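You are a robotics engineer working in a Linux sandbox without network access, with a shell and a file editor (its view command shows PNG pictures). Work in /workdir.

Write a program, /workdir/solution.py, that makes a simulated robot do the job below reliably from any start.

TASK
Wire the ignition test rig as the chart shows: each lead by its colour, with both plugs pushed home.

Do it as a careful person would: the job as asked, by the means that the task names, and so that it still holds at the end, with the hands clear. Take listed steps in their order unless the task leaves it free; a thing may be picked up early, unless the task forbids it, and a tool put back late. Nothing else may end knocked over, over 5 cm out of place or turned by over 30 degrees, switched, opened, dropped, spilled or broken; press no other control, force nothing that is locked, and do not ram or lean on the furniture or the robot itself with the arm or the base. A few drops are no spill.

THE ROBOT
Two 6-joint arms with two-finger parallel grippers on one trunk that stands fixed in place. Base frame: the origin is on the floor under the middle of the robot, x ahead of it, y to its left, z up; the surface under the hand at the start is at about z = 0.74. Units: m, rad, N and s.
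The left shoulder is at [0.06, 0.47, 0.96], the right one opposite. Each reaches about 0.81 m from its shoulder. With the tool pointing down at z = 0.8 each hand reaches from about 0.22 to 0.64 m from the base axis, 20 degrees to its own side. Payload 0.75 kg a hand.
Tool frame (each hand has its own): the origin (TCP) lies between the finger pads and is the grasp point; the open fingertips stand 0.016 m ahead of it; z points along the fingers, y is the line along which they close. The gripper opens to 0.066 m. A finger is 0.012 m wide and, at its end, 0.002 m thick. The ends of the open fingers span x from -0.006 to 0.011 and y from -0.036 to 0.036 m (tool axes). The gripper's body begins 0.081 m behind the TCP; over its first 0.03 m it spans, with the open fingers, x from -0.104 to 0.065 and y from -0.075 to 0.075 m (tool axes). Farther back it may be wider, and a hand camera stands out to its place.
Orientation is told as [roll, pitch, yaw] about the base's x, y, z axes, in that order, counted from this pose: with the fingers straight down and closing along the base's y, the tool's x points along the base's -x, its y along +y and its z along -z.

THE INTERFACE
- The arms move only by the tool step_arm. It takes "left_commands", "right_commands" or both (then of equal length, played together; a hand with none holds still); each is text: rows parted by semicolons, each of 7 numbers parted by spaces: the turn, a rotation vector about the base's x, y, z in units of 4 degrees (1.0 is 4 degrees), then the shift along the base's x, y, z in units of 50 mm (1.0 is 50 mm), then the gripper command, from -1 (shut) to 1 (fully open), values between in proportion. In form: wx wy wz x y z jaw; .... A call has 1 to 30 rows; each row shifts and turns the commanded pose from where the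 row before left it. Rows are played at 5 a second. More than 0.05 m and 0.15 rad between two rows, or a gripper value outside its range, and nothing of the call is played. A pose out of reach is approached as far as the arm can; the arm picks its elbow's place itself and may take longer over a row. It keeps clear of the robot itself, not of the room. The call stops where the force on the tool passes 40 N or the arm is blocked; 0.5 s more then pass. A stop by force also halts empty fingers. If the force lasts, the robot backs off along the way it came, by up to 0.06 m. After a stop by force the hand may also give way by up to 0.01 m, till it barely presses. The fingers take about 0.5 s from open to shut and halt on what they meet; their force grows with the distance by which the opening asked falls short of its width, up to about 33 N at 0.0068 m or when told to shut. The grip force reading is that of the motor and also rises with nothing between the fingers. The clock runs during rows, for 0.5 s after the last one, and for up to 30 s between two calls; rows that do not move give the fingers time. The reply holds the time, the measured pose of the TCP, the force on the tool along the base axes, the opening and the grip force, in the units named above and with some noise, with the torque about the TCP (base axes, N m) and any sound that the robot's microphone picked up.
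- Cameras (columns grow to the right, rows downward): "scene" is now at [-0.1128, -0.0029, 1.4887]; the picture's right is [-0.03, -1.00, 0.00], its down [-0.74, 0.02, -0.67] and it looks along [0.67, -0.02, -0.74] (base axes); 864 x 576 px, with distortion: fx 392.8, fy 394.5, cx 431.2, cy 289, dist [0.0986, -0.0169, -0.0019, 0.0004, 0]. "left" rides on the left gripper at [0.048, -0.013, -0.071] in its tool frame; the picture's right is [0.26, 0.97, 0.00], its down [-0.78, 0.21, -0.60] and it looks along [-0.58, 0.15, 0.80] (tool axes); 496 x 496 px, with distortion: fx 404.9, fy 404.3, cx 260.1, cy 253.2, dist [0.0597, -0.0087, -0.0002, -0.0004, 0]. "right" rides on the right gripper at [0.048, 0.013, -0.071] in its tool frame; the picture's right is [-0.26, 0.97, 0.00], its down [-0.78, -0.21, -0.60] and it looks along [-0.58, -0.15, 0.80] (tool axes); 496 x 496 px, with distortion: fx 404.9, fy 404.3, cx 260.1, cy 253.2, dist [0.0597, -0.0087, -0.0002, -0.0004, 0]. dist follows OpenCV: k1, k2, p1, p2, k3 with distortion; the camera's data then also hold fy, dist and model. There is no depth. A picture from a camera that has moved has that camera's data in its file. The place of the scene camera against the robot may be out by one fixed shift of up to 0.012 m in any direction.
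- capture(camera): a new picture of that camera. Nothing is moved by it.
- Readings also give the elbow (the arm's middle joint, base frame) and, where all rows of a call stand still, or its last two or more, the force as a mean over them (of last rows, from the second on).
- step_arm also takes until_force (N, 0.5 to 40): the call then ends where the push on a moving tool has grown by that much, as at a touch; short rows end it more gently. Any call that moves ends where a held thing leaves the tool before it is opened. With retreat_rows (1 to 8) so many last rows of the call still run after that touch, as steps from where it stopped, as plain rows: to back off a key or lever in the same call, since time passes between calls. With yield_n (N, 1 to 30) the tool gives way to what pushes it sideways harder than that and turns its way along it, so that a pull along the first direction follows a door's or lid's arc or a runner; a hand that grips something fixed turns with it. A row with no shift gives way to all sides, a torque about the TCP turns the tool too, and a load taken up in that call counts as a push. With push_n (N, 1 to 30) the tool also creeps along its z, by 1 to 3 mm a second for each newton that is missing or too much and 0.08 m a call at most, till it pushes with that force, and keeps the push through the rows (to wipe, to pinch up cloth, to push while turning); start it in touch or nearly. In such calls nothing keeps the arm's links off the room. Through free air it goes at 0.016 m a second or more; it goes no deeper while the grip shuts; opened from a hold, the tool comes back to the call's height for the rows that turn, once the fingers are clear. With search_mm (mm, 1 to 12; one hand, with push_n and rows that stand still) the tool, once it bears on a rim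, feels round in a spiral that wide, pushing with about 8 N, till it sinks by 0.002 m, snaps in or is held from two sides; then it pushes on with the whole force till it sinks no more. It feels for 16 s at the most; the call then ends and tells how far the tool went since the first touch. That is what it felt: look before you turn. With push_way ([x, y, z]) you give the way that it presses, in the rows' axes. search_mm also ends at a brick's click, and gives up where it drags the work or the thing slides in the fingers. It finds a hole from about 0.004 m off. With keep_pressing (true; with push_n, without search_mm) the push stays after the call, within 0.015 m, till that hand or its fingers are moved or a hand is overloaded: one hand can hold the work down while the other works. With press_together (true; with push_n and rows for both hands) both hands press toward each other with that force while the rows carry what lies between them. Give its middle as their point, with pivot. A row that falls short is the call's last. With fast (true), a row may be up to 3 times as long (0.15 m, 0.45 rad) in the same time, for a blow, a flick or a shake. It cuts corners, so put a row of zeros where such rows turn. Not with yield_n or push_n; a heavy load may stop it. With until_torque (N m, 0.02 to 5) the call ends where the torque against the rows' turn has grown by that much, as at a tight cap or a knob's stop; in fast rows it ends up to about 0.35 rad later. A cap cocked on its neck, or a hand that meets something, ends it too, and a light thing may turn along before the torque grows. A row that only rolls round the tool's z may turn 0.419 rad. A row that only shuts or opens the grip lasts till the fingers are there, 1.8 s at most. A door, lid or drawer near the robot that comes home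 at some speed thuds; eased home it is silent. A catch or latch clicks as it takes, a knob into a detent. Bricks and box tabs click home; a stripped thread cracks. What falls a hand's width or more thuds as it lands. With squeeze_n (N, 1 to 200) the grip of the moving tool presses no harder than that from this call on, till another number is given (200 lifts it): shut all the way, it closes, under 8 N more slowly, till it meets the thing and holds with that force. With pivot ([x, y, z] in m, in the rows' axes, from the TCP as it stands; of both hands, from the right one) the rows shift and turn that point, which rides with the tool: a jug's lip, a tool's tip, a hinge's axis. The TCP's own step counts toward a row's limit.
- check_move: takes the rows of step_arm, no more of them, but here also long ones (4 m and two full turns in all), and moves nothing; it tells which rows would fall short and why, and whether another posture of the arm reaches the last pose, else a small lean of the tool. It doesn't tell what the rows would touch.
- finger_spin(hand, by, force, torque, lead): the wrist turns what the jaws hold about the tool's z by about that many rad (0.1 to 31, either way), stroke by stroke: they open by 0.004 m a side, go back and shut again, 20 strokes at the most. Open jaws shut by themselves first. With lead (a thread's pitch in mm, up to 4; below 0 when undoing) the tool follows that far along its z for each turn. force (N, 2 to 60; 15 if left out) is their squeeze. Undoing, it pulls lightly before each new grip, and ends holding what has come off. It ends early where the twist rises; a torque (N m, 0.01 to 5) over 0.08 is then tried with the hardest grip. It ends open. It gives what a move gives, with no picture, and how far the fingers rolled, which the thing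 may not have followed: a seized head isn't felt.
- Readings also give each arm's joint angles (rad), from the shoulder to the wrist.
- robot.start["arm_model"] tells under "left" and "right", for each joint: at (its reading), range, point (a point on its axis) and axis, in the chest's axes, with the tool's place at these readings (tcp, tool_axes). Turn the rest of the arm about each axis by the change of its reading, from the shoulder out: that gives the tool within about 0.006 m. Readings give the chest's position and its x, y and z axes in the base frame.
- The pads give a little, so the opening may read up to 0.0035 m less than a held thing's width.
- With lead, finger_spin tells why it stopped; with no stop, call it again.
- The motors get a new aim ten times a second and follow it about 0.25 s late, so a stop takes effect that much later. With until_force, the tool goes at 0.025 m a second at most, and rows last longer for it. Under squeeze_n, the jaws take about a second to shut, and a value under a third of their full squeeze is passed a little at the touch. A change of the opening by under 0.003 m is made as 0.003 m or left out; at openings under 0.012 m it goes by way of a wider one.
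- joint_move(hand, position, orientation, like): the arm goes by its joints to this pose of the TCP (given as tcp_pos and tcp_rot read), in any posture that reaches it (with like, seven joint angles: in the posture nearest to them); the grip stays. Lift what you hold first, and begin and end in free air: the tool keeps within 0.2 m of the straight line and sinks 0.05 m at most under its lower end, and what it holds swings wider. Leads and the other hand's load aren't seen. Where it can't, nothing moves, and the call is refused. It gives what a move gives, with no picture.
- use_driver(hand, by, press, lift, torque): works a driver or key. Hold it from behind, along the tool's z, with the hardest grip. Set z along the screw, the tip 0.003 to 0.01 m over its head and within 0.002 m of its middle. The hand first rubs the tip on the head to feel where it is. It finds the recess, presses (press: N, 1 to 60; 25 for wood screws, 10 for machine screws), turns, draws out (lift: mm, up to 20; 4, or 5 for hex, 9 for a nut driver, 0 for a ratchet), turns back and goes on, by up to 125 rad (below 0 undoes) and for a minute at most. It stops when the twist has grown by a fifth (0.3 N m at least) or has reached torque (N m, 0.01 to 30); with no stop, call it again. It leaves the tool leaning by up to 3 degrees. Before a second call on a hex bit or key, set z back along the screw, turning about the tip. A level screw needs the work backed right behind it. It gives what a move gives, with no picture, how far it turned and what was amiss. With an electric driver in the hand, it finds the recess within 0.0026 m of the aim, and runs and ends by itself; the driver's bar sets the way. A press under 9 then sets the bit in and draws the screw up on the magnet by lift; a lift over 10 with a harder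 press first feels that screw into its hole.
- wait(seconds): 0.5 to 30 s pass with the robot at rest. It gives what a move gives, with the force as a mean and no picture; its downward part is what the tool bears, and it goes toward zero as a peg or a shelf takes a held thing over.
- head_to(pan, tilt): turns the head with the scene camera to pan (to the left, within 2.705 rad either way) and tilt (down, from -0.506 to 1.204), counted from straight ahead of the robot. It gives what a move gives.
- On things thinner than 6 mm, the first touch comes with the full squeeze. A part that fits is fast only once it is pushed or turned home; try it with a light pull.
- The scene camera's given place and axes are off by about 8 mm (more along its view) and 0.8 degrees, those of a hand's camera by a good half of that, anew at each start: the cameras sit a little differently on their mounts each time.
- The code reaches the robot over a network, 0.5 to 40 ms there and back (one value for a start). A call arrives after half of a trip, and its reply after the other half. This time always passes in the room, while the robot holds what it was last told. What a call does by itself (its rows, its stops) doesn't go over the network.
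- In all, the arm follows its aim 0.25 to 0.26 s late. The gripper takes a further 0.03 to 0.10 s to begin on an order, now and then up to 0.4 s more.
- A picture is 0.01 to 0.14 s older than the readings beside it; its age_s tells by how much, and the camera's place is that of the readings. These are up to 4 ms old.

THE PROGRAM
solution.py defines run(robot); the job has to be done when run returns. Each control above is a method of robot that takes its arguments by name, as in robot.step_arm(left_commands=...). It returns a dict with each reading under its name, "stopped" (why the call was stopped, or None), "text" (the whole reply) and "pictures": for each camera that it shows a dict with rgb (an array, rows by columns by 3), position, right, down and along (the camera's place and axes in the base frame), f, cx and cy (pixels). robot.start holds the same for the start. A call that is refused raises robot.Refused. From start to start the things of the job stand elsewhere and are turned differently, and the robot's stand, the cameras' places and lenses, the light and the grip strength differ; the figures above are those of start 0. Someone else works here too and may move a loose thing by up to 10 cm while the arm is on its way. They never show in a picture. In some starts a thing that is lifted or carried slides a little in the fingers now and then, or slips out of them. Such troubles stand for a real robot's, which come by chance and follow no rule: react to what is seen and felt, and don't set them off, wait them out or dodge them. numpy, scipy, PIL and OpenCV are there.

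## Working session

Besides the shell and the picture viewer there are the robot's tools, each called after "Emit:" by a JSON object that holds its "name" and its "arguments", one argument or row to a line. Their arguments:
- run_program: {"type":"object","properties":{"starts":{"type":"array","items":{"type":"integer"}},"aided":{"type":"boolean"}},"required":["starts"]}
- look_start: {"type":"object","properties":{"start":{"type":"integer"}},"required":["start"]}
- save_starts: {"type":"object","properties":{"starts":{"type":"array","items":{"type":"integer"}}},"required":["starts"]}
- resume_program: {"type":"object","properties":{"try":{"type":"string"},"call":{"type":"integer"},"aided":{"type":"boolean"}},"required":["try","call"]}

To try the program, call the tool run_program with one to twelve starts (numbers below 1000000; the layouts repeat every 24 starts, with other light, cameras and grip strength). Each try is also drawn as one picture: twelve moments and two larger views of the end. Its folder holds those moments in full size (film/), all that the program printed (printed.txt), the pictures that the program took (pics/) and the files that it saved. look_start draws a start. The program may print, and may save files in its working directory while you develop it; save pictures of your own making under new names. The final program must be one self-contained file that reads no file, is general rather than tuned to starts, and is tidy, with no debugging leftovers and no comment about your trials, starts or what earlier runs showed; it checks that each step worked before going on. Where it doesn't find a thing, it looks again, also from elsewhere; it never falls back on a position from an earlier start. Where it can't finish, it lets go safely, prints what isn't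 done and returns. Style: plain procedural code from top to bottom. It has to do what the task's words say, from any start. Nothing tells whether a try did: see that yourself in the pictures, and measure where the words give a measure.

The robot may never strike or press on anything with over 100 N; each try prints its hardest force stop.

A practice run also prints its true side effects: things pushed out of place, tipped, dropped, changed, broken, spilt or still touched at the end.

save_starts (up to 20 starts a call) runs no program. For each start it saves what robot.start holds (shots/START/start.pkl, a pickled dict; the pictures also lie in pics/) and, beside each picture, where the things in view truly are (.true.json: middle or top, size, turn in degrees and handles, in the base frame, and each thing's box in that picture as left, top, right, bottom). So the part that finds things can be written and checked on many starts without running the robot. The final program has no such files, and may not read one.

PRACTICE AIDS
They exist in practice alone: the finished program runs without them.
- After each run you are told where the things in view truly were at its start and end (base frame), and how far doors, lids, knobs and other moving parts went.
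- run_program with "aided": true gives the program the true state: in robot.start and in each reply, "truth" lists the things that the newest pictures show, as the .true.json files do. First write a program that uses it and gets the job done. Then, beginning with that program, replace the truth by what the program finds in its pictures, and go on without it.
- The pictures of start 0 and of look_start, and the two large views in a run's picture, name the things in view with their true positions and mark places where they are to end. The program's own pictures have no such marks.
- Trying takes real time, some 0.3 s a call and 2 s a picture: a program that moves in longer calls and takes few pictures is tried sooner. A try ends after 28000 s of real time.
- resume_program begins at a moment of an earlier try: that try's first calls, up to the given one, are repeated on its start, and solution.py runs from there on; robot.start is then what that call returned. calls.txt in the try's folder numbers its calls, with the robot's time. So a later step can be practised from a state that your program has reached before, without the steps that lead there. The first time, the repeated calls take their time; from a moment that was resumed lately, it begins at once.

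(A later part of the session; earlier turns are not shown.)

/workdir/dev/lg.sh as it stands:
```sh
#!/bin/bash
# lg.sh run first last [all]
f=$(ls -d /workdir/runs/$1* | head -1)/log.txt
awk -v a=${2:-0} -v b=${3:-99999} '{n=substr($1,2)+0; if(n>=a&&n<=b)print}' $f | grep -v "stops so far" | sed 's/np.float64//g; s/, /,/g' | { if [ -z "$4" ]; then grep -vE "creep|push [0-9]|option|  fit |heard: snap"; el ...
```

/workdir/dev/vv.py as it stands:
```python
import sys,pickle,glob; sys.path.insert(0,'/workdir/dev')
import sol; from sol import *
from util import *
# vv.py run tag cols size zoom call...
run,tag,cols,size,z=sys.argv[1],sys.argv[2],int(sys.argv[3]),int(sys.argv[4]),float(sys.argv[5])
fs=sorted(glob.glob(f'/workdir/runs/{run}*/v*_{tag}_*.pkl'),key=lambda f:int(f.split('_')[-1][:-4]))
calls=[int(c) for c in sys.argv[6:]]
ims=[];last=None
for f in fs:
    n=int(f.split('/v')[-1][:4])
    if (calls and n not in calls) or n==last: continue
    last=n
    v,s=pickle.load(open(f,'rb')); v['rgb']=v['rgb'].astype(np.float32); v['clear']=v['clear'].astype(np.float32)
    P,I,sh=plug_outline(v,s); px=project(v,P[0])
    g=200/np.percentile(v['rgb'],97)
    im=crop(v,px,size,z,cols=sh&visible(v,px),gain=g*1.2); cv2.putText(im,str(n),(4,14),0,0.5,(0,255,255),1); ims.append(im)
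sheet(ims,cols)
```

```bash
cd /workdir; ls runs | tail -2; W=150 dev/lg.sh 021_start0 | grep -vE "plug |shut|truth" | head -110
```

```text
021_start0
021_start9
[4] row 0.9 [522.0,10.0,766.0] -0.002 1.01
[20] mount left [-5.5,-3.3,4.0] [(0.86),(0.86),(0.9),(0.89),(0.9),(0.9)] [0.3,0.2,0.4]
[36] mount right [7.0,0.6,-5.4] [(0.94),(0.95),(0.98),(0.95),(0.96),(0.89)] [0.1,0.2,0.3]
[36] calibration [512.5,9.4,766.0] yaw 0.48 [[1.5,0.2,0.0,-4.3,-1.7,-2.8],[-0.7,0.5,-0.5,0.5,0.3,-7.8]] [(0.994),(0.992)] rings [14,14] errors [0.9 2.
[36] calibration [514.0,9.1,766.0] yaw 0.12 [[1.5,0.5,-0.5,-4.6,-1.5,-2.4],[-0.7,0.5,-0.6,0.7,0.4,-7.2]] [(0.986),(0.998)] rings [12,13] errors [0.8 1
[37] JOB black 9 right lean 0.4 roll -0.0 from [390.5,-114.0,746.0] yaw 0.13 score 0.77 cost 2.4 
[68]   touched [-3.3,0.2,7.3]
[71]   held share 0.91 [0.2,0.1,-10.7] [0.01  0.027] expected [1.7,0.0,-12.2] [ 0.   -0.01]
[71]   ring [([1.8,-1.7,-1.4],(0.85))]
[81]   at hole [-2.0,0.2,-1.8] pressed 3.2 q [ 0.45  0.51  1.94 -0.4   0.39  0.9 ]
[86]   pushed 8 depth -1.9 snapped False
[97]   touched [-2.0,0.6,7.7]
[103]   held share 0.82 [0.1,0.1,-10.7] [0.009 0.022] expected [0.2,0.1,-10.7] [0.01  0.027]
[103]   ring [([2.7,-1.0,1.1],(0.92))]
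[113]   at hole [-2.2,0.9,-0.5] pressed 3.3 q [ 0.45  0.5   1.95 -0.42  0.38  0.91]
[118]   pushed 8 depth 0.8 snapped False
[129]   touched [-2.3,0.3,7.0]
[132]   held share 0.85 [-0.1,0.1,-11.0] [0.012 0.073] expected [0.1,0.1,-10.7] [0.009 0.022]
[132]   ring [([0.0,0.9,-0.1],(0.71))]
[143]   at hole [0.6,0.2,1.6] pressed 0.0 q [ 0.44  0.5   1.94 -0.38  0.4   0.88]
[157]   pushed 23 depth 13.1 snapped True
[164] JOB black 8 right lean 0.4 roll -0.0 from [390.5,-138.0,746.0] yaw 1.18 score 0.79 cost -2.0 
[168]   not seen True
[168] SETBACK
[171] JOB black 8 right lean 0.4 roll -0.0 from [390.5,-138.0,746.0] yaw 1.18 score 0.79 cost 0.0 
[175]   not seen True
[175] SETBACK
[178] JOB blue 6 right lean 0.4 roll -0.0 from [444.5,22.5,746.0] yaw 0.26 score 0.81 cost 1.1 
[209]   touched [-3.7,1.5,6.7]
[214]   held share 0.93 [1.6,0.2,-10.2] [0.021 0.044] expected [1.8,0.0,-12.1] [0. 0.]
[214]   ring [([2.7,-1.2,0.2],(1.0))]
[224]   at hole [-1.9,0.2,-0.3] pressed 3.3 q [ 0.8   0.78  1.37 -0.36  0.77  1.14]
[229]   pushed 8 depth 0.2 snapped False
[240]   touched [-2.6,1.8,8.0]
[244]   held share 0.87 [1.1,0.4,-10.3] [0.01  0.104] expected [1.6,0.2,-10.2] [0.021 0.044]
[244]   ring [([0.1,0.8,1.2],(0.65))]
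[254]   at hole [0.1,-0.0,-0.4] pressed 0.0 q [ 0.8   0.78  1.39 -0.37  0.74  1.15]
[265]   pushed 18.5 depth 12.8 snapped True
[272] JOB blue 5 right lean 0.4 roll 0.15 from [420.5,52.5,746.0] yaw 1.05 score 0.86 cost -1.7 
[306]   touched [-3.4,2.4,7.7]
[310]   held share 0.88 [-0.9,0.3,-10.6] [0.01  0.028] expected [-0.3,0.0,-11.8] [0.    0.001]
[310]   ring [([0.1,-2.9,1.2],(0.71))]
[319]   at hole [0.4,0.1,0.6] pressed 0.0 q [ 0.88  0.93  1.09 -0.28  0.77  1.19]
[330]   pushed 18.5 depth 11.7 snapped True
[337] JOB yellow 3 left lean 0.4 roll 0.0 from [381.5,253.5,746.0] yaw 0.26 score 0.70 cost 1.7 
[368]   touched [-0.4,-1.4,7.8]
[372]   held share 0.97 [2.5,-0.8,-10.8] [-0.006  0.029] expected [3.2,0.0,-12.1] [0.    0.003]
[372]   ring [([0.0,-1.6,1.1],(0.46))]
[382]   at hole [0.9,0.3,-0.5] pressed 0.0 q [ 0.81  0.84  1.25 -0.29  0.85  1.1 ]
[395] STOP left stopped in row 1 (left hand): the force on the tool passed its limit at 40 N (the readings are from after the stop); the commanded pos
[395]   pushed 23 depth 12.3 snapped True
[402] JOB yellow 2 left lean 0.4 roll 0.0 from [375.5,255.0,746.0] yaw 1.31 score 0.78 cost -1.5 
[410]   not seen True
[410] SETBACK
[413] JOB yellow 2 left lean 0.4 roll 0.0 from [354.5,102.0,746.0] yaw -1.18 score 0.63 cost -1.9 
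[417]   not seen True
[417] SETBACK
[420] JOB yellow 2 left lean 0.4 roll 0.0 from [375.5,255.0,746.0] yaw 1.31 score 0.78 cost 0.6 
[429]   not seen True
[429] SETBACK
[432] JOB yellow 2 left lean 0.4 roll 0.0 from [345.5,172.5,746.0] yaw -2.09 score 0.56 cost -0.7 
[436]   not seen True
[436] SETBACK
[439] JOB yellow 2 left lean 0.4 roll 0.0 from [470.0,82.5,746.0] yaw 0.00 score 0.55 cost -1.2 
[445]   not seen True
[445] SETBACK
[449] JOB yellow 2 left lean 0.4 roll 0.0 from [371.0,87.0,746.0] yaw -0.79 score 0.50 cost -0.5 
[453]   not seen True
[453] SETBACK
[456] JOB yellow 2 left lean 0.4 roll 0.0 from [354.5,102.0,746.0] yaw -1.18 score 0.64 cost 0.1 
[460]   not seen True
[460] SETBACK
[463] JOB green 0 left lean 0.4 roll 0.0 from [393.5,202.5,746.0] yaw 0.39 score 0.75 cost 1.7 
[473] SETBACK
[476] JOB green 0 left lean 0.4 roll 0.0 from [393.5,202.5,746.0] yaw 0.39 score 0.76 cost 1.7 
[487] SETBACK
[490] JOB red 4 right lean 0.4 roll 0.45 from [402.5,-205.5,746.0] yaw 0.26 score 0.76 cost 2.8 
[519]   touched [-3.9,2.4,7.8]
[523]   held share 0.91 [2.8,0.1,-11.7] [0.017 0.068] expected [2.7,0.0,-13.7] [0.    0.006]
[523]   ring [([3.0,-3.6,0.0],(0.75))]
[533]   at hole [-2.5,1.6,-0.4] pressed 3.4 q [0.87 0.95 1.11 0.02 0.51 1.04]
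[538]   pushed 8 depth 0.4 snapped False
[547]   touched [-2.9,1.6,7.6]
[551]   held share 0.96 [2.6,0.3,-11.6] [0.014 0.138] expected [2.8,0.1,-11.7] [0.017 0.068]
[551]   ring [([2.8,0.7,-0.3],(0.83))]
[562]   at hole [-2.8,2.6,-1.1] pressed 3.8 q [0.88 0.96 1.1  0.01 0.51 1.05]
[567]   pushed 8 depth -2.8 snapped False
[578]   touched [-2.7,2.6,7.6]
[582]   held share 0.93 [2.4,0.4,-11.6] [0.013 0.134] expected [2.6,0.3,-11.6] [0.014 0.138]
[582]   ring [([0.1,-0.6,1.1],(0.69))]
[592]   at hole [0.2,0.1,1.9] pressed 0.0 q [0.87 0.94 1.12 0.01 0.51 1.04]
[602]   pushed 17 depth 12.5 snapped True
[609] JOB red 7 right lean 0.4 roll -0.0 from [423.5,-220.5,746.0] yaw -1.18 score 0.79 cost -1.5 
[638]   touched [-4.0,1.5,7.0]
[642]   held share 0.91 [0.2,0.1,-10.6] [0.009 0.015] expected [0.8,0.0,-12.2] [ 0.    -0.006]
[642]   ring [([3.1,-0.5,-0.2],(1.0))]
[652]   at hole [-2.1,0.6,0.1] pressed 3.4 q [ 0.74  0.68  1.58 -0.43  0.62  1.16]
[664]   pushed 20 depth 9.5 snapped True
[671] JOB yellow 2 left lean 0.4 roll 0.0 from [375.5,255.0,746.0] yaw 1.31 score 0.78 cost 4.6 
[680]   not seen True
[680] SETBACK
[684] JOB yellow 2 left lean 0.4 roll 0.0 from [345.5,172.5,746.0] yaw -2.09 score 0.58 cost 1.0 
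[688]   not seen True
[688] SETBACK
[691] JOB yellow 2 left lean 0.4 roll 0.0 from [470.0,82.5,746.0] yaw 0.00 score 0.54 cost 0.8 
[697]   not seen True
[697] SETBACK
```

```bash
cd /workdir; W=150 dev/lg.sh 021_start0 164 168 all; W=150 dev/lg.sh 021_start0 402 410 all;  W=150 dev/lg.sh 021_start0 463 487 all | grep -v option; python3 dev/vv.py 021_start0 plug 4 490 1 168 406 410 417 445 467 471 485
```

```text
[164]   option black 8 [390.5,-138.0,746.0] yaw 1.18 score 0.79 base -2.00 job 0.00 right False
[164] JOB black 8 right lean 0.4 roll -0.0 from [390.5,-138.0,746.0] yaw 1.18 score 0.79 cost -2.0 
[168]     fit black score 0.75 share 0.49 [386.3,-154.5,754.7] [-1.92  -0.029]
[168]     fit black score 0.75 share 0.45 [388.5,-151.3,749.3] [1.175 0.049]
[168]     fit black score 0.36 share 0.20 [404.9,-118.4,745.9] [1.006 0.002]
[168]     fit black score 0.36 share 0.19 [404.4,-119.1,746.0] [-2.047 -0.003]
[168]   plug black share 0.50 False
[168]   not seen True
[168] SETBACK
[402]   option yellow 2 [375.5,255.0,746.0] yaw 1.31 score 0.78 base -1.50 job 0.00 left False
[402] JOB yellow 2 left lean 0.4 roll 0.0 from [375.5,255.0,746.0] yaw 1.31 score 0.78 cost -1.5 
[406]     fit yellow score 0.66 share 0.65 [376.5,252.6,747.9] [-1.83  -0.031]
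[406]     fit yellow score 0.66 share 0.94 [376.6,253.1,747.5] [ 1.315 -0.045]
[406]     fit yellow score 0.26 share 0.65 [370.1,228.0,745.9] [-1.959 -0.02 ]
[406]     fit yellow score 0.26 share 0.58 [371.9,226.9,746.2] [1.325 0.043]
[406]     fit yellow score 0.22 share 0.60 [387.2,234.9,746.7] [-1.178e+00 -1.000e-03]
[406]     fit yellow score 0.22 share 0.53 [380.7,237.3,744.9] [ 1.492 -0.003]
[406]   plug yellow share 0.94 ([1.1,-1.9,1.5],[1.32,-0.04])
[410]   plug yellow share 0.50 False
[410]   not seen True
[410] SETBACK
[463] JOB green 0 left lean 0.4 roll 0.0 from [393.5,202.5,746.0] yaw 0.39 score 0.75 cost 1.7 
[467]     fit green score 0.74 share 0.96 [393.7,198.9,747.9] [0.303 0.017]
[467]     fit green score 0.74 share 0.61 [398.7,200.7,746.6] [-2.811  0.08 ]
[467]     fit green score 0.32 share 0.15 [415.2,209.6,745.3] [ 0.623 -0.007]
[467]     fit green score 0.32 share 0.19 [418.8,212.9,744.4] [-2.521  0.017]
[467]   plug green share 0.96 ([0.2,-3.6,1.9],[0.3,0.02])
[473]     fit green score 0.88 share 0.43 [395.9,201.9,747.5] [0.27 0.06]
[473]     fit green score 0.88 share 0.59 [398.1,203.1,745.7] [-2.793  0.167]
[473]   plug green share 0.59 ([4.4,4.2,-2.2],[-2.79,0.17])
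[473] SETBACK
[476] JOB green 0 left lean 0.4 roll 0.0 from [393.5,202.5,746.0] yaw 0.39 score 0.76 cost 1.7 
[480]     fit green score 0.75 share 0.94 [392.6,200.6,747.2] [0.306 0.021]
[480]     fit green score 0.75 share 0.54 [397.0,202.5,745.1] [-2.793  0.147]
[480]     fit green score 0.31 share 0.17 [414.1,212.1,744.9] [ 0.662 -0.014]
[480]     fit green score 0.31 share 0.19 [418.2,214.9,745.1] [-2.533 -0.021]
[480]     fit green score 0.22 share 0.52 [378.7,188.2,746.0] [-2.618 -0.012]
[480]     fit green score 0.22 share 0.69 [379.5,186.1,746.8] [0.69  0.095]
[480]   plug green share 0.94 ([-0.9,-1.9,1.2],[0.31,0.02])
[487]     fit green score 0.86 share 0.40 [393.6,200.5,748.7] [0.265 0.114]
[487]     fit green score 0.86 share 0.55 [397.3,202.8,744.9] [-2.801  0.13 ]
[487]   plug green share 0.55 ([4.7,2.2,-2.3],[-2.8,0.13])
[487] SETBACK
```

View /workdir/dev/a.png

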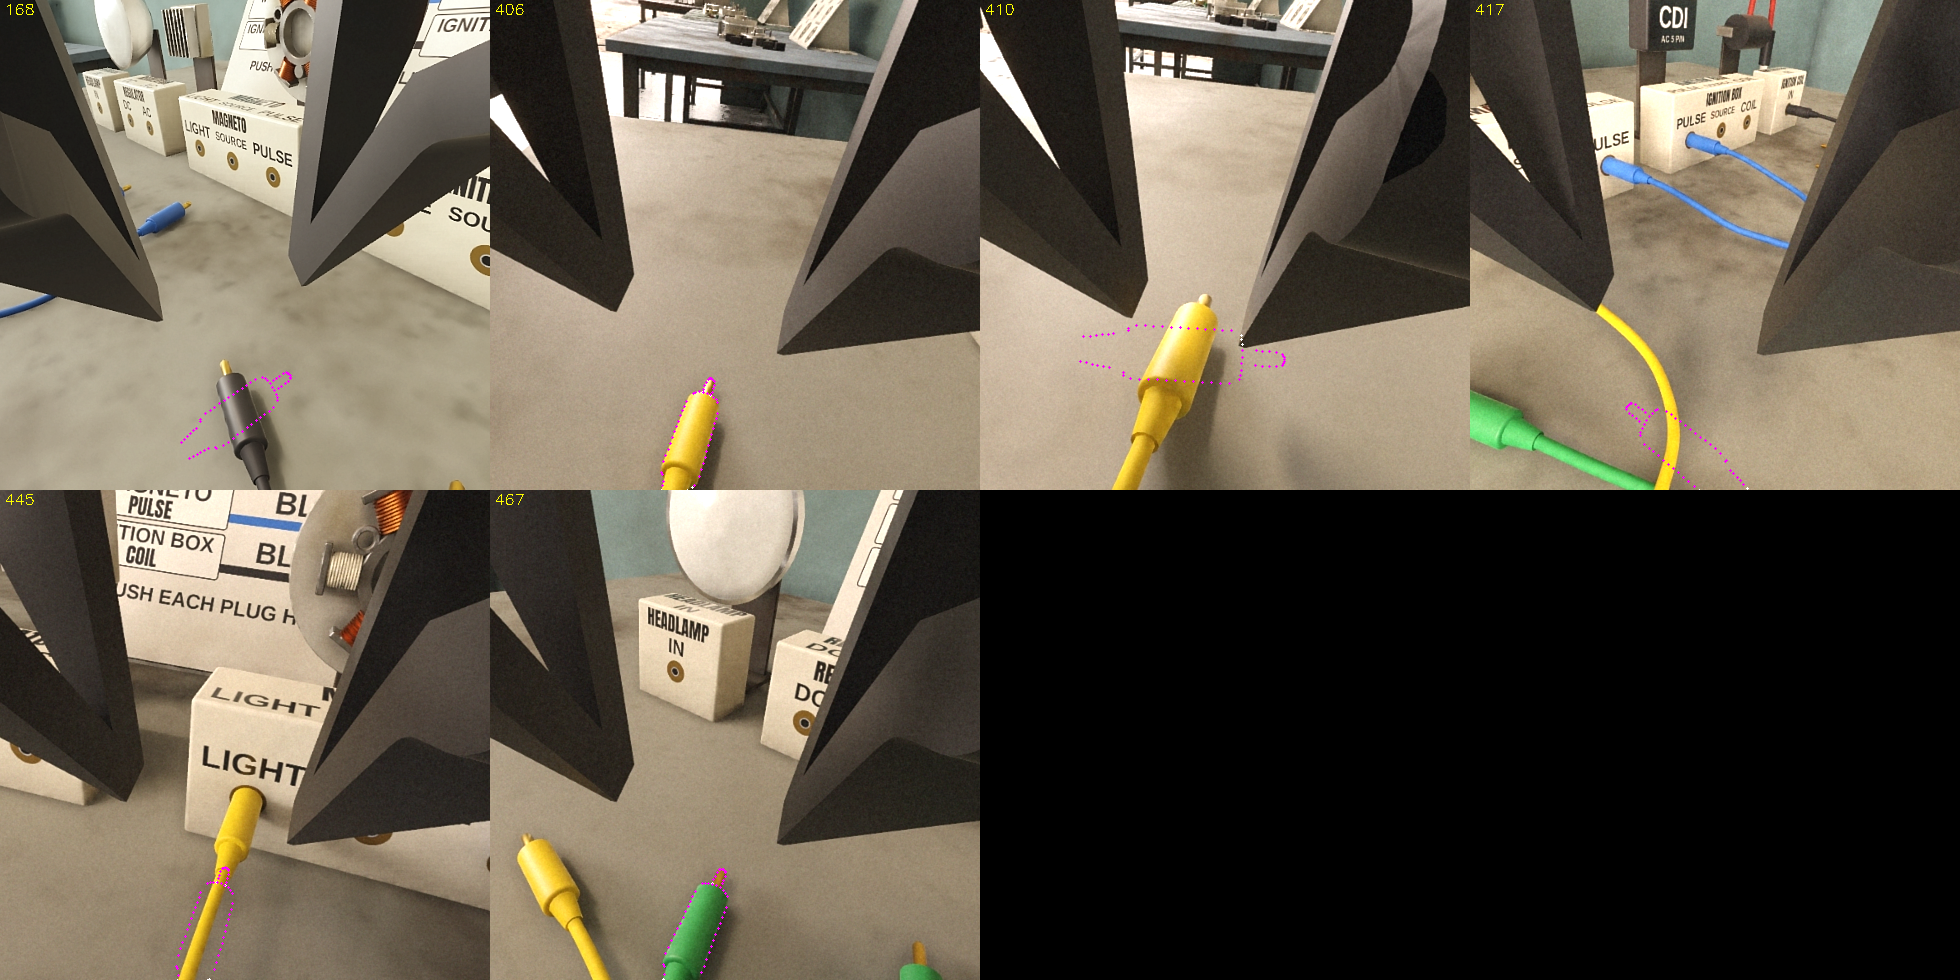

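```bash
cd /workdir; wc -l src/*.py; cat src/s0.py src/s1.py
```

```text
   36 src/dbg.py
   87 src/s0.py
  181 src/s1.py
  139 src/s2.py
  184 src/s3.py
  170 src/s4.py
  144 src/s5.py
  231 src/s6.py
 1172 total
"""Wires the ignition test rig: five coloured leads, ten plugs pushed home.

The socket row is found with the head camera and then surveyed with both hand cameras, which also
calibrates the arms. Each plug is then found, picked up, aimed by sight and pushed in till it snaps.
"""
import itertools
import pickle, time, os  #D

import cv2
import numpy as np
from scipy import ndimage
from scipy.optimize import least_squares
from scipy.spatial.transform import Rotation

# The rig's sockets from left to right, their places along its front, and the chart.
SOCKETS = ('headlamp in', 'regulator DC', 'regulator AC', 'magneto light', 'magneto source', 'magneto pulse',
           'ignition box pulse', 'ignition box source', 'ignition box coil', 'ignition coil in')
ROW = np.array([0.312, 0.216, 0.168, 0.072, 0.024, -0.024, -0.120, -0.168, -0.216, -0.312])
CHART = {'green': (0, 1), 'yellow': (2, 3), 'red': (4, 7), 'blue': (5, 6), 'black': (8, 9)}
HUES = {'red': 3.0, 'yellow': 54.0, 'green': 141.0, 'blue': -141.0}

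# Sizes in metres. A plug is measured along its axis from its middle.
TABLE, SOCKET_HEIGHT, BLOCK_TOP, PARTS_TOP = 0.74, 0.766, 0.812, 0.905
RING, BARREL, PIN = 0.0076, 0.006, 0.0017
TIP, FRONT, REAR, TAIL = 0.025, 0.0138, -0.0132, -0.024
LYING = TABLE + BARREL

# The arms: the joints that move, how far each trails its aim (rad), and its stiffness (N m / rad).
SIDE = {'left': 1, 'right': -1}
JOINTS = [0, 1, 3, 4, 5, 6]
PLAY = np.array([0.001, 0.012, 0.0045, 0.001, 0.001, 0.001])
STIFFNESS = np.array([73.0, 140.0, 300.0, 50.0, 95.0, 5.0])

# The grippers, in the tool's frame.
FULL_OPENING = 0.066
FINGER_FRONT, FINGER_REAR, FINGER_END = -0.0014, 0.0085, 0.016
GRASP = np.array([0.0035, 0.0, 0.0115])

# Survey looks of the left hand (the right one mirrors them): place along the row, yaw, lean, roll, distance.
SURVEY = ((0.27, 0.0, 0.3, 0.0, 0.15), (0.19, 0.4, 0.6, 0.1, 0.08), (0.19, -0.1, 0.4, -0.1, 0.07),
          (0.12, -0.4, 0.35, -0.2, 0.13), (0.025, 0.0, 0.4, -0.35, 0.1), (-0.02, -0.3, 0.6, -0.3, 0.12))

# How far the hand leans back from a plug, the aims tried round a socket's hole (left, up), and the most pick-ups made.
LEANS = (0.4, 0.55)
AIMS = ((0, 0), (0, 0), (0, 0.0015), (0, -0.0015))
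MOST_JOBS = 20

UP = np.array([0.0, 0.0, 1.0])
FINGERS_DOWN = np.diag([-1.0, 1.0, -1.0])


# Geometry

def unit(v):
    return v / np.linalg.norm(v, axis=-1, keepdims=True)


def ramp(x, low, high):
    return np.clip((x - low) / (high - low), 0, 1)


def wrap(angle):
    return (angle + np.pi) % (2 * np.pi) - np.pi


def heading(yaw):
    return np.array([np.cos(yaw), np.sin(yaw), 0.0])


def level_axes(yaw):
    """Rows: ahead, to the left, up."""
    return np.array([heading(yaw), heading(yaw + np.pi / 2), UP])


def attitude(yaw=0.0, lean=0.0, roll=0.0):
    """Tool axes for a level plug heading along yaw: the hand leans back from it and rolls about it."""
    return Rotation.from_euler('yxz', [-lean, roll, yaw]).as_matrix() @ FINGERS_DOWN


def turn_between(a, b):
    return cv2.Rodrigues(b @ a.T)[0].ravel()


def damped_solve(matrix, wanted):
    return np.linalg.solve(matrix.T @ matrix + 1e-5 * np.eye(matrix.shape[1]), matrix.T @ wanted)


# The arms

def forward(bot, hand, q):
    """Place and axes of the tool at these joint angles, and the Jacobian."""
    model = bot['model'][hand]
    turn, shift = np.eye(3), np.array(bot['reading']['chest position'])
    points, axes = [], []
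    for angle, j in zip(q, JOINTS):
        point, axis = np.array(model['point'][j]), unit(np.array(model['axis'][j]))
        points.append(turn @ point + shift)
        axes.append(turn @ axis)
        step = cv2.Rodrigues(axis * (angle - model['at'][j]))[0]
        shift = shift + turn @ (point - step @ point)
        turn = turn @ step
    tcp = turn @ model['tcp'] + shift
    jacobian = np.hstack([np.cross(axes, tcp - np.array(points)), axes]).T
    return tcp, turn @ np.array(model['tool_axes']).T, jacobian


def inverse(bot, hand, q, place, axes):
    """Joint angles near q for a pose, and whether they reach it."""
    q = np.array(q)
    for _ in range(30):
        tcp, now, jacobian = forward(bot, hand, q)
        error = np.r_[place - tcp, turn_between(now, axes)]
        if np.abs(error).max() < 2e-5:
            break
        step = damped_solve(jacobian, error)
        q += step * min(1.0, 0.5 / np.abs(step).max())
        q[2] = max(q[2], 0.25)
    return q, np.abs(error).max() < 0.002


def posture(bot, hand, place, axes, near=None):
    """Joint angles for a pose with the forearm little twisted (or staying near given angles), and whether they work."""
    wrist = place - 0.2 * axes[:, 2] - bot['model'][hand]['point'][0]
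    waist = -np.arctan2(wrist[1], wrist[0])
    seed = [waist, 0.0, 1.3, 0.0, 0.8, wrap(waist + np.arctan2(-axes[0, 1], axes[1, 1]))]
    q, reached = inverse(bot, hand, seed if near is None else near, place, axes)
    low, high = np.array(bot['model'][hand]['range'])[JOINTS].T + bot['offsets'][hand]
    near = np.zeros(6) if near is None else near

    def outside(angles):
        return np.any((angles < low + 0.06) | (angles > high - 0.06))

    q = min(wrap(q), wrap(q * [1, 1, 1, 1, -1, 1] + [0, 0, 0, np.pi, 0, np.pi]),
            key=lambda angles: 100 * outside(angles) + abs(angles[3]) + 0.3 * abs(angles[3] - near[3]))
    return q, reached and not outside(q)


def read_joints(bot, hand):
    return np.array(bot['reading'][hand + '_joint angles'])[JOINTS]


def read_pose(bot, hand):
    reading = bot['reading']
    turn = Rotation.from_euler('xyz', reading[hand + '_tcp_rot']).as_matrix()
    return np.array(reading[hand + '_tcp_pos']), turn @ FINGERS_DOWN


def corrected(bot, hand, q, place, axes, offsets):
    """Where the tool truly is if the joint readings are out by these offsets."""
    read, true = forward(bot, hand, q), forward(bot, hand, q + offsets)
    return place + true[0] - read[0], true[1] @ read[1].T @ axes


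def pose(bot, hand):
    return corrected(bot, hand, read_joints(bot, hand), *read_pose(bot, hand), bot['offsets'][hand])


def tool_point(bot, hand, point):
    place, axes = pose(bot, hand)
    return place + axes @ point


def width(bot, hand):
    return bot['reading'][hand + '_width']


def play_rows(bot, hand, steps):
    """Sends shifts and turns as rows; False if the robot stopped them."""
    jaw = 2 * bot['opening'][hand] / FULL_OPENING - 1
    rows = []
    for step in steps:
        parts = 1 + int(max(np.linalg.norm(step[:3]) / 0.049, np.linalg.norm(step[3:]) / 0.148))
        rows += ['%.4f %.4f %.4f %.4f %.4f %.4f %.3f' % (*(step[3:] / parts / np.radians(4)), *(step[:3] / parts / 0.05), jaw)] * parts
    for first in range(0, len(rows), 30):
        bot['reading'] = bot['robot'].step_arm(**{hand + '_commands': ';'.join(rows[first:first + 30])})
        bot['calls'] += 1  #D
        note_sounds(bot, hand)  #D
        if bot['reading']['stopped']:
            bot['lag'][hand] = np.zeros(6)
            return False
    return True


def play_path(bot, hand, path):
    """Plays the differences along a path of joint readings."""
    poses = [forward(bot, hand, q) for q in path]
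    return play_rows(bot, hand, [np.r_[b[0] - a[0], turn_between(a[1], b[1])] for a, b in zip(poses, poses[1:])])


def set_jaws(bot, hand, opening):
    bot['opening'][hand] = opening
    play_rows(bot, hand, [np.zeros(6)])


def nudge(bot, hand, shift):
    """A small shift of the aim; False if it was stopped."""
    q = read_joints(bot, hand)
    return play_path(bot, hand, [q, q + damped_solve(forward(bot, hand, q + bot['offsets'][hand])[2], np.r_[shift, 0, 0, 0])])


def move(bot, hand, place, axes, speed=0.25):
    """Takes the tool to a pose in a straight line, allowing for how the joints trail; False if stopped."""
    start = read_joints(bot, hand) + bot['offsets'][hand]
    here, now = pose(bot, hand)
    origin, origin_axes, _ = forward(bot, hand, start)
    goal = posture(bot, hand, origin + place - here, axes @ now.T @ origin_axes, start)[0]
    way = forward(bot, hand, goal)[0] - origin
    count = 1 + int(max(np.linalg.norm(way) / (speed / 5), np.linalg.norm(goal - start) / 0.14))
    shares = np.linspace(0, 1, count + 1)
    path = start + np.outer(shares, goal - start)
    for q, share in zip(path, shares):
        for _ in range(3):
            tcp, _, jacobian = forward(bot, hand, q)
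            q[:3] += np.clip(damped_solve(jacobian[:3, :3], origin + share * way - tcp), -0.2, 0.2)
    travel = path[-1] - path[max(count - 3, 0)]
    lag = np.where(np.abs(travel) > 0.0012, np.sign(travel) * PLAY, bot['lag'][hand] * 0.7)
    path += np.outer(shares, lag - bot['lag'][hand]) - bot['offsets'][hand]
    bot['lag'][hand] = lag
    return play_path(bot, hand, path)


def settle(bot, hand, place, axes, within=0.002, speed=0.25):
    """Moves and corrects till the tool is at the pose; False if it was stopped or stays far off."""
    for _ in range(4):
        here, now = pose(bot, hand)
        if np.linalg.norm(place - here) < within and np.linalg.norm(turn_between(now, axes)) < 0.012 + 3 * within:
            return True
        if not move(bot, hand, place, axes, speed):
            return False
    return np.linalg.norm(place - pose(bot, hand)[0]) < within + 0.006


def travel(bot, hand, place, axes, height, within=0.004, speed=0.25):
    """Goes up to a height, across, and down to the pose."""
    here, now = pose(bot, hand)
    if here[2] < height - 0.01 and not move(bot, hand, here + (height - here[2]) * UP, now, speed):
        return False
    if not settle(bot, hand, place + max(height - place[2], 0) * UP, axes, 0.015, speed):
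        return False
    return settle(bot, hand, place, axes, within, speed)


def creep(bot, hand, point, goal, way, beyond):
    """Steps a point of the tool along a line to a goal and at most so far beyond; returns how far the aim pressed on at a touch."""
    pressed, stalls = 0.0, 0
    for _ in range(30):
        off = tool_point(bot, hand, point) - goal
        along = off @ way
        if along > beyond:
            return 0.0
        step = np.clip(-0.45 * along, 0.0012, 0.004)
        free = nudge(bot, hand, step * way - (0.0 if stalls else 0.5) * (off - along * way))
        advance = (tool_point(bot, hand, point) - goal) @ way - along
        pressed, stalls = (pressed + step - advance, stalls + 1) if advance < 0.4 * step else (0.0, 0)
        say('    creep', mm(off), 'pressed %.1f' % (pressed * 1000), level=2)  #D
        if not free or (stalls >= 2 and pressed > 0.0025):
            break
    return max(pressed, 0.001)


def park(bot, hand):
    """Takes a hand up and aside, out of the head camera's view of the work."""
    place = np.array([0.32, 0.45 * SIDE[hand], 1.0])
    for _ in range(3):
        if np.linalg.norm(pose(bot, hand)[0] - place) < 0.04 or travel(bot, hand, place, attitude(), 0.87, 0.04):
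            break
```

```bash
cd /workdir; cat src/s2.py src/s3.py
```

```text
# Pictures

def as_view(picture):
    lens = np.array([[picture['f'], 0, picture['cx']], [0, picture.get('fy', picture['f']), picture['cy']], [0, 0, 1.0]])
    rgb = np.asarray(picture['rgb'], np.float32)
    return {'rgb': rgb, 'clear': np.ones(rgb.shape[:2], np.float32), 'eye': np.array(picture['position'], float),
            'axes': np.array([picture['right'], picture['down'], picture['along']], float),
            'lens': lens, 'dist': np.array(picture.get('dist', np.zeros(5)), float)}


def carried(view, place, axes):
    """A view told in a frame with this pose, now told in the outer frame."""
    return dict(view, eye=place + axes @ view['eye'], axes=view['axes'] @ axes.T)


def project(view, points):
    local = (np.asarray(points) - view['eye']) @ view['axes'].T
    depth = np.maximum(local[..., 2], 1e-3)
    x, y = local[..., 0] / depth, local[..., 1] / depth
    k1, k2, p1, p2, k3 = view['dist']
    r2 = np.minimum(x * x + y * y, 3.5)
    gain = 1 + r2 * (k1 + r2 * (k2 + r2 * k3))
    u = x * gain + 2 * p1 * x * y + p2 * (r2 + 2 * x * x)
    v = y * gain + p1 * (r2 + 2 * y * y) + 2 * p2 * x * y
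    lens = view['lens']
    return np.stack([lens[0, 0] * u + lens[0, 2], lens[1, 1] * v + lens[1, 2]], -1)


def sample(image, pixels):
    grid = np.asarray(pixels, np.float32)
    return cv2.remap(image, grid[..., 0], grid[..., 1], cv2.INTER_LINEAR, borderMode=cv2.BORDER_REPLICATE)


def visible(view, pixels):
    rows, columns = view['clear'].shape
    inside = np.all((pixels >= 3) & (pixels <= np.array([columns, rows]) - 4), axis=-1)
    return inside & (sample(view['clear'], np.clip(pixels, 0, columns).reshape(-1, pixels.shape[-2], 2)).reshape(inside.shape) > 0.5)


def covered(view, *bodies):
    """The view with what lies behind these convex bodies marked as hidden."""
    clear = view['clear'].copy()
    for corners in bodies:
        cv2.fillConvexPoly(clear, cv2.convexHull(np.clip(project(view, corners), -5000, 5000).astype(np.int32)), 0)
    return dict(view, clear=clear)


def finger_corners(side, opening, length, margin=0.0):
    """Corners of the tapering end of one finger."""
    corners = []
    for back in (-margin, length):
        for x, y in itertools.product((FINGER_FRONT - 0.361 * back - margin, FINGER_REAR + 0.2 * back + margin),
                                      (0.09 * max(back, 0) - margin, 0.0024 + 0.433 * back + margin)):
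            corners.append([x, side * (opening / 2 + y), FINGER_END - back])
    return np.array(corners)


def tool_look(bot, hand):
    """A picture of a hand's camera, told in the tool's frame."""
    view = as_view(bot['robot'].capture(camera=hand)['pictures'][hand])
    bot['calls'] += 1  #D
    place, axes = read_pose(bot, hand)
    return carried(view, bot['mount'][hand] - place @ axes, axes.T)


def without_fingers(view, opening):
    return covered(view, *(finger_corners(side, opening, 0.055, 0.0007) for side in (1, -1)))


def hand_look(bot, hand):
    return carried(without_fingers(tool_look(bot, hand), width(bot, hand)), *pose(bot, hand))


def head_look(bot):
    for hand in SIDE:
        park(bot, hand)
    bot['calls'] += 1  #D
    return carried(as_view(bot['robot'].capture(camera='scene')['pictures']['scene']), *bot['head'])


def flat_view(view, centre, axes, halves, cell):
    """The picture laid on a plane spanned by two axes: the grid of places, their colours, and which are seen."""
    a, b = np.meshgrid(*(np.arange(-half, half, cell) for half in halves), indexing='ij')
    grid = centre + a[..., None] * axes[0] + b[..., None] * axes[1]
    pixels = project(view, grid)
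    return grid, sample(view['rgb'], pixels), visible(view, pixels)


def hue_and_saturation(rgb):
    level = rgb.mean(-1) + 0.05
    a = (rgb[..., 0] - (rgb[..., 1] + rgb[..., 2]) / 2) / level
    b = (rgb[..., 1] - rgb[..., 2]) * 0.866 / level
    return np.degrees(np.arctan2(b, a)), np.hypot(a, b)


def annulus(inner, outer, cell, extent=0.012):
    half = int(extent / cell)
    r = np.hypot(*np.mgrid[-half:half + 1, -half:half + 1]) * cell
    inside = ramp(np.minimum(r - inner, outer - r), -cell / 2, cell / 2)
    return (inside / inside.sum()).astype(np.float32)


def filtered(image, kernel):
    return cv2.filter2D(image.astype(np.float32), -1, kernel, borderType=cv2.BORDER_CONSTANT)


def outward(view, points, inner):
    """Pixels of outline points and the normals there, given the points with their neighbours, and points inside."""
    pixels = project(view, points[0])
    normals = unit(project(view, points[1]) - pixels)[:, ::-1] * [1, -1]
    return pixels, normals * np.sign(((pixels - project(view, inner)) * normals).sum(-1))[:, None]


def find_edges(image, pixels, normals, reach, contrast):
    """The best edge along each normal within reach, and its strength."""
    steps = np.arange(-reach - 2, reach + 2.01, 0.5)
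    lines = pixels[:, None] + normals[:, None] * steps[:, None]
    sideways = normals[:, None, ::-1] * [1.0, -1.0]
    profiles = sum(sample(image, lines + k * sideways) for k in (-1, 0, 1)) / 3
    strength = contrast(profiles[:, :-4], profiles[:, 4:])
    slope = np.linalg.norm(profiles[:, 4:] - profiles[:, :-4], axis=-1)
    steps = steps[2:-2]
    peak = np.zeros(strength.shape, bool)
    peak[:, 1:-1] = (slope[:, 1:-1] >= slope[:, :-2]) & (slope[:, 1:-1] > slope[:, 2:])
    best = np.clip((strength * peak * (1 - 0.4 * (steps / (reach + 1)) ** 2)).argmax(1), 1, len(steps) - 2)
    rows = np.arange(len(pixels))
    a, b, c = (slope[rows, best + k] for k in (-1, 0, 1))
    offset = steps[best] + 0.25 * np.clip((a - c) / np.minimum(a - 2 * b + c, -1e-6), -1, 1)
    return pixels + normals * offset[:, None], np.maximum(strength[rows, best], 0) * peak[rows, best]


def any_step(inside, outside):
    return np.linalg.norm(outside - inside, axis=-1) / (inside.mean(-1) + outside.mean(-1) + 20)


def brass_to_white(inside, outside):
    return (outside.min(-1) - inside.min(-1)) / (outside.min(-1) + 0.1) * ramp(hue_and_saturation(inside)[1], 0.1, 0.25)


# Finding the rig and calibrating the cameras and arms on it

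def socket_place(rig, number):
    return rig['centre'] + ROW[number] * heading(rig['yaw'] + np.pi / 2)


def find_row(view):
    """The row of brass sockets in a head picture: how well it matches, its centre, its yaw and its apparent scale."""
    cell = 0.002
    grid, rgb, seen = flat_view(view, np.array([0.53, 0.0, SOCKET_HEIGHT]), np.eye(3), (0.19, 0.56), cell)
    rgb = rgb / np.median(rgb[seen], axis=0)
    level = np.log(rgb.min(-1) + 0.05)
    warm = np.log(rgb[..., 0] + 0.05) - np.log(rgb[..., 2] + 0.05)
    spot, around = annulus(-1, 0.006, cell, 0.02), annulus(0.010, 0.016, cell, 0.02)
    spots = np.sqrt(ramp(filtered(level, around - spot), 0.05, 0.6) * ramp(filtered(warm, spot - around), 0, 0.25))
    spots = cv2.GaussianBlur(spots * ramp(filtered(level, around), -0.3, 0) * seen, (0, 0), 1)
    padded = np.pad(spots, 170)
    best = (-1, None, None, None)
    for yaw, scale in itertools.product(np.arange(-0.25, 0.25, 0.008), np.arange(0.96, 1.041, 0.005)):
        shifts = 170 + np.round(np.outer(ROW * scale / cell, level_axes(yaw)[1, :2])).astype(int)
        total = sum(padded[i:i + spots.shape[0], j:j + spots.shape[1]] for i, j in shifts) / len(ROW)
        if total.max() > best[0]:
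            best = (total.max(), grid[np.unravel_index(total.argmax(), total.shape)], yaw, scale)
    return best


def fit_mount(view, opening):
    """How far a hand's camera sits from its told place, by the edges of the fingers in its picture."""
    points, ahead, inner = [], [], []
    for side in (1, -1):
        face = side * (opening / 2 + 0.0002)
        front, rear = np.array([FINGER_FRONT, face, FINGER_END]), np.array([FINGER_REAR, face, FINGER_END])
        for corner, way, lengths in ((front, [-0.361, side * 0.099, -1], np.linspace(0.001, 0.03, 16)),
                                     (front, [1, 0, 0], np.linspace(0.0015, 0.0085, 10)),
                                     (rear + [0, side * 0.0022, 0], [0.2, side * 0.433, -1], np.linspace(0.001, 0.025, 16))):
            points += list(corner + np.outer(lengths, way))
            ahead += list(corner + np.outer(lengths + 0.001, way))
            inner += [(front + rear) / 2 + [0, side * 0.001, -0.015]] * len(lengths)
    points = np.array(points)
    normals = outward(view, (points, np.array(ahead)), np.array(inner))[1]
    grey = cv2.GaussianBlur(view['rgb'].mean(-1), (0, 0), 1.5)
    shifts = np.array(list(itertools.product(np.arange(-0.014, 0.0141, 0.001), repeat=3)))
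    pixels = project(view, points - shifts[:, None])
    inside, outside = sample(grey, pixels - 3 * normals), sample(grey, pixels + 3 * normals)
    step = (outside - inside) / (outside + inside + 10)
    shift = shifts[np.minimum(np.abs(step) + step / 2, 0.15).mean(1).argmax()]
    for reach in (6, 3, 2):
        edges, strength = find_edges(view['rgb'], project(view, points - shift), normals, reach, any_step)
        fit = least_squares(lambda s: ((project(view, points - s) - edges) * normals).sum(1) * ramp(strength, 0.02, 0.08),
                            shift, loss='cauchy', f_scale=0.5, x_scale=0.001)
        shift = fit.x
    return shift, np.mean((np.abs(fit.fun) < 0.8) & (strength > 0.03))


def fit_ring(view, centre, axes, radius, firmness):
    """Fits the rim of a socket's brass ring; firmness ties it to the plane it starts in. Gives the share of the rim found."""
    start = centre
    angles = np.linspace(0, 2 * np.pi, 48, endpoint=False)
    rim, next_to = (radius * (np.outer(np.cos(a), axes[1]) + np.outer(np.sin(a), axes[2])) for a in (angles, angles + 0.02))
    for reach in (6, 3, 2):
        pixels, normals = outward(view, (centre + rim, centre + next_to), centre)
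        edges, strength = find_edges(view['rgb'], pixels, normals, reach, brass_to_white)
        weight = ramp(strength, 0.08, 0.18) * visible(view, edges + 2 * normals) * visible(view, edges - 2 * normals)
        fit = least_squares(lambda c: np.r_[((project(view, c + rim) - edges) * normals).sum(1) * weight,
                                            firmness * (c - start) @ axes[0], 100 * (c - start) @ axes[1:].T],
                            centre, loss='cauchy', f_scale=0.5, x_scale=0.001)
        centre = fit.x
    return centre, np.mean((np.abs(fit.fun[:-3]) < 0.8) & (weight > 0.5))


def find_rings(view, middle, yaw, halves, radius=RING, firmness=20.0):
    """Socket rings on the rig's front near a place, as centres with the share of the rim that was seen."""
    cell, axes = 0.001, level_axes(yaw)
    grid, rgb, seen = flat_view(view, middle, axes[1:], np.array(halves) + 0.012, cell)
    if seen.sum() < 100:
        return []
    level = rgb.min(-1)
    white = np.median(rgb[seen & (level >= np.percentile(level[seen], 80))], axis=0) + 1
    hue, saturation = hue_and_saturation(rgb / white)
    brass = ramp(saturation, 0.2, 0.45) * ramp(np.abs(hue - 40), 24, 14) * seen
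    inner, outer = annulus(0.0035, RING - 0.0008, cell), annulus(RING + 0.0012, RING + 0.004, cell)
    score = filtered(brass, inner - outer) * ramp(filtered((rgb / white).min(-1) * seen, outer) / (filtered(seen, outer) + 0.01), 0.25, 0.45)
    balanced = dict(view, rgb=(view['rgb'] / white).astype(np.float32))
    peaks = grid[(score > 0.2) & (score == ndimage.maximum_filter(score, 21))]
    return [fit_ring(balanced, place, axes, radius, firmness) for place in peaks]


def survey(bot, hand):
    """Takes pictures of the sockets with one hand from several postures, and finds its camera's place by the fingers in them."""
    side, rig = SIDE[hand], bot['rig']
    set_jaws(bot, hand, FULL_OPENING)
    shots = []
    for along, yaw, lean, roll, distance in SURVEY:
        axes = attitude(rig['yaw'] + yaw * side, lean, roll * side)
        aim = rig['centre'] + along * side * level_axes(rig['yaw'])[1]
        for retreat in np.arange(0, 0.15, 0.01):
            place = aim - distance * axes @ [-0.58, 0.15 * side, 0.8] + retreat * np.array([-0.7, 0.5 * side, 0.3])
            place[2] = max(place[2], 0.815)
            if place[0] < aim[0] - 0.075 and effort(bot, hand, place, axes, 0.6) < 3:
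                break
        if travel(bot, hand, place, axes, 0.82, 0.02):
            shots.append({'hand': hand, 'view': tool_look(bot, hand), 'reading': (read_joints(bot, hand), *read_pose(bot, hand))})
    opening = width(bot, hand)
    park(bot, hand)
    fits = [fit_mount(shot['view'], opening) for shot in shots]
    shift = np.median([shift for shift, share in fits if share > 0.6] or [np.zeros(3)], axis=0)
    say('mount', hand, mm(shift), [round(share, 2) for _, share in fits], mm(np.std([a for a, _ in fits], axis=0)))  #D
    bot['mount'][hand] = bot['mount'][hand] + shift
    return [dict(shot, view=without_fingers(dict(shot['view'], eye=shot['view']['eye'] + shift), opening)) for shot in shots]


def rings_in_shot(bot, shot, least_share):
    """The rings in a survey picture, as seen from the camera in the tool's axes."""
    place, axes = corrected(bot, shot['hand'], *shot['reading'], bot['offsets'][shot['hand']])
    view, rig = carried(shot['view'], place, axes), bot['rig']
    middle = view['eye'] + view['axes'][2] * (rig['centre'][0] - view['eye'][0]) / view['axes'][2, 0]
    rings = find_rings(view, np.r_[middle[:2], SOCKET_HEIGHT], rig['yaw'], (0.15, 0.04))
    return [(centre - view['eye']) @ axes for centre, share in rings if share > least_share]


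def calibrate(bot, shots, least_share):
    """Solves the rig's place and each arm's joint offsets from the rings in the survey; True if they agree well."""
    rings = [rings_in_shot(bot, shot, least_share) for shot in shots]
    owner = np.array([shot['hand'] for shot, seen in zip(shots, rings) for _ in seen])
    if min(np.sum(owner == hand) for hand in SIDE) < 6:
        return False

    def unpack(x):
        rig = {'centre': bot['rig']['centre'] + np.r_[0.015 * x[:2], 0], 'yaw': bot['rig']['yaw'] + 0.02 * x[2]}
        return rig, dict(zip(SIDE, x[3:15].reshape(2, 6) * [0.025, 0.015, 0.015, 0.06, 0.06, 0.06])), dict(zip(SIDE, 1 + 0.03 * x[15:]))

    def misses(x, slide=0.0):
        """For each ring seen and each socket: the miss across the line of sight (mm) and along it (per cent)."""
        rig, offsets, scales = unpack(x)
        sockets = np.array([socket_place(rig, number) for number in range(len(ROW))]) + [0, slide, 0]
        rows = []
        for shot, seen in zip(shots, rings):
            place, axes = corrected(bot, shot['hand'], *shot['reading'], offsets[shot['hand']])
            wanted = (sockets - place) @ axes - shot['view']['eye']
            for ring in seen:
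                distance = np.linalg.norm(ring)
                depth = np.linalg.norm(wanted, axis=1) / (distance * scales[shot['hand']]) - 1
                rows.append(np.c_[(unit(wanted) - unit(ring)) * distance * 1000, depth * 100])
        return np.array(rows)

    # The ring pattern tells which socket is which, once it is slid along the row to its best match for each hand.
    x = np.zeros(17)
    slid = np.array([misses(x, slide) for slide in np.arange(-0.06, 0.061, 0.004)])
    match = np.exp(-0.5 * (np.abs(slid[..., 1]).min(-1) / 10) ** 2)
    table = np.array([slid[match[:, owner == hand].sum(1).argmax(), k] for k, hand in enumerate(owner)])
    for _ in range(3):
        labels = (np.arange(len(owner)), np.linalg.norm(table, axis=-1).argmin(1))
        x = least_squares(lambda x: np.r_[misses(x)[labels].ravel(), x], x, loss='soft_l1', max_nfev=15).x
        table = misses(x)
    errors = np.linalg.norm(table[labels][:, :3], axis=1)
    rig, offsets, scales = unpack(x)
    say('calibration', mm(rig['centre']), 'yaw %.2f' % np.degrees(rig['yaw']), [np.degrees(o).round(1).tolist() for o in offsets.values()], [round(s, 3) for s in scales.values()], 'rings', [int(np.sum(owner == h)) for h in SIDE], 'errors', np.percentile(errors, [50, 90, 100]).round(1))  #D
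    if min(np.mean(errors[owner == hand] < 3) for hand in SIDE) < 0.7:
        return False
    bot.update(rig=rig, offsets=offsets, ring={hand: RING * scales[hand] for hand in SIDE})
    return True


def locate_rig(bot):
    """Finds the rig, calibrates both arms on it and corrects the head camera to match; False if that fails."""
    for pan, tilt in ((0.0, 0.85), (0.05, 0.95), (-0.05, 0.75)):
        bot['reading'] = bot['robot'].head_to(pan=pan, tilt=tilt)
        bot['calls'] += 1  #D
        view = head_look(bot)
        score, centre, yaw, scale = find_row(view)
        say('row', round(score, 2), mm(centre), round(yaw, 3), round(scale, 3))  #D
        if score < 0.45:
            continue
        bot['rig'] = {'centre': centre, 'yaw': yaw}
        shots = survey(bot, 'left') + survey(bot, 'right')
        pickle.dump(([dict(s, view=dict(s['view'], rgb=s['view']['rgb'].astype(np.uint8), clear=s['view']['clear'].astype(np.uint8))) for s in shots], bot['rig'], bot['model']), open('survey.pkl', 'wb'))  #D
        if calibrate(bot, shots, 0.5) and calibrate(bot, shots, 0.75):
            turn = level_axes(bot['rig']['yaw'] - yaw).T
            eye = bot['rig']['centre'] + turn @ (view['eye'] - centre) / scale
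            bot['head'] = (eye - turn @ view['eye'], turn)
            return True
    return False
```

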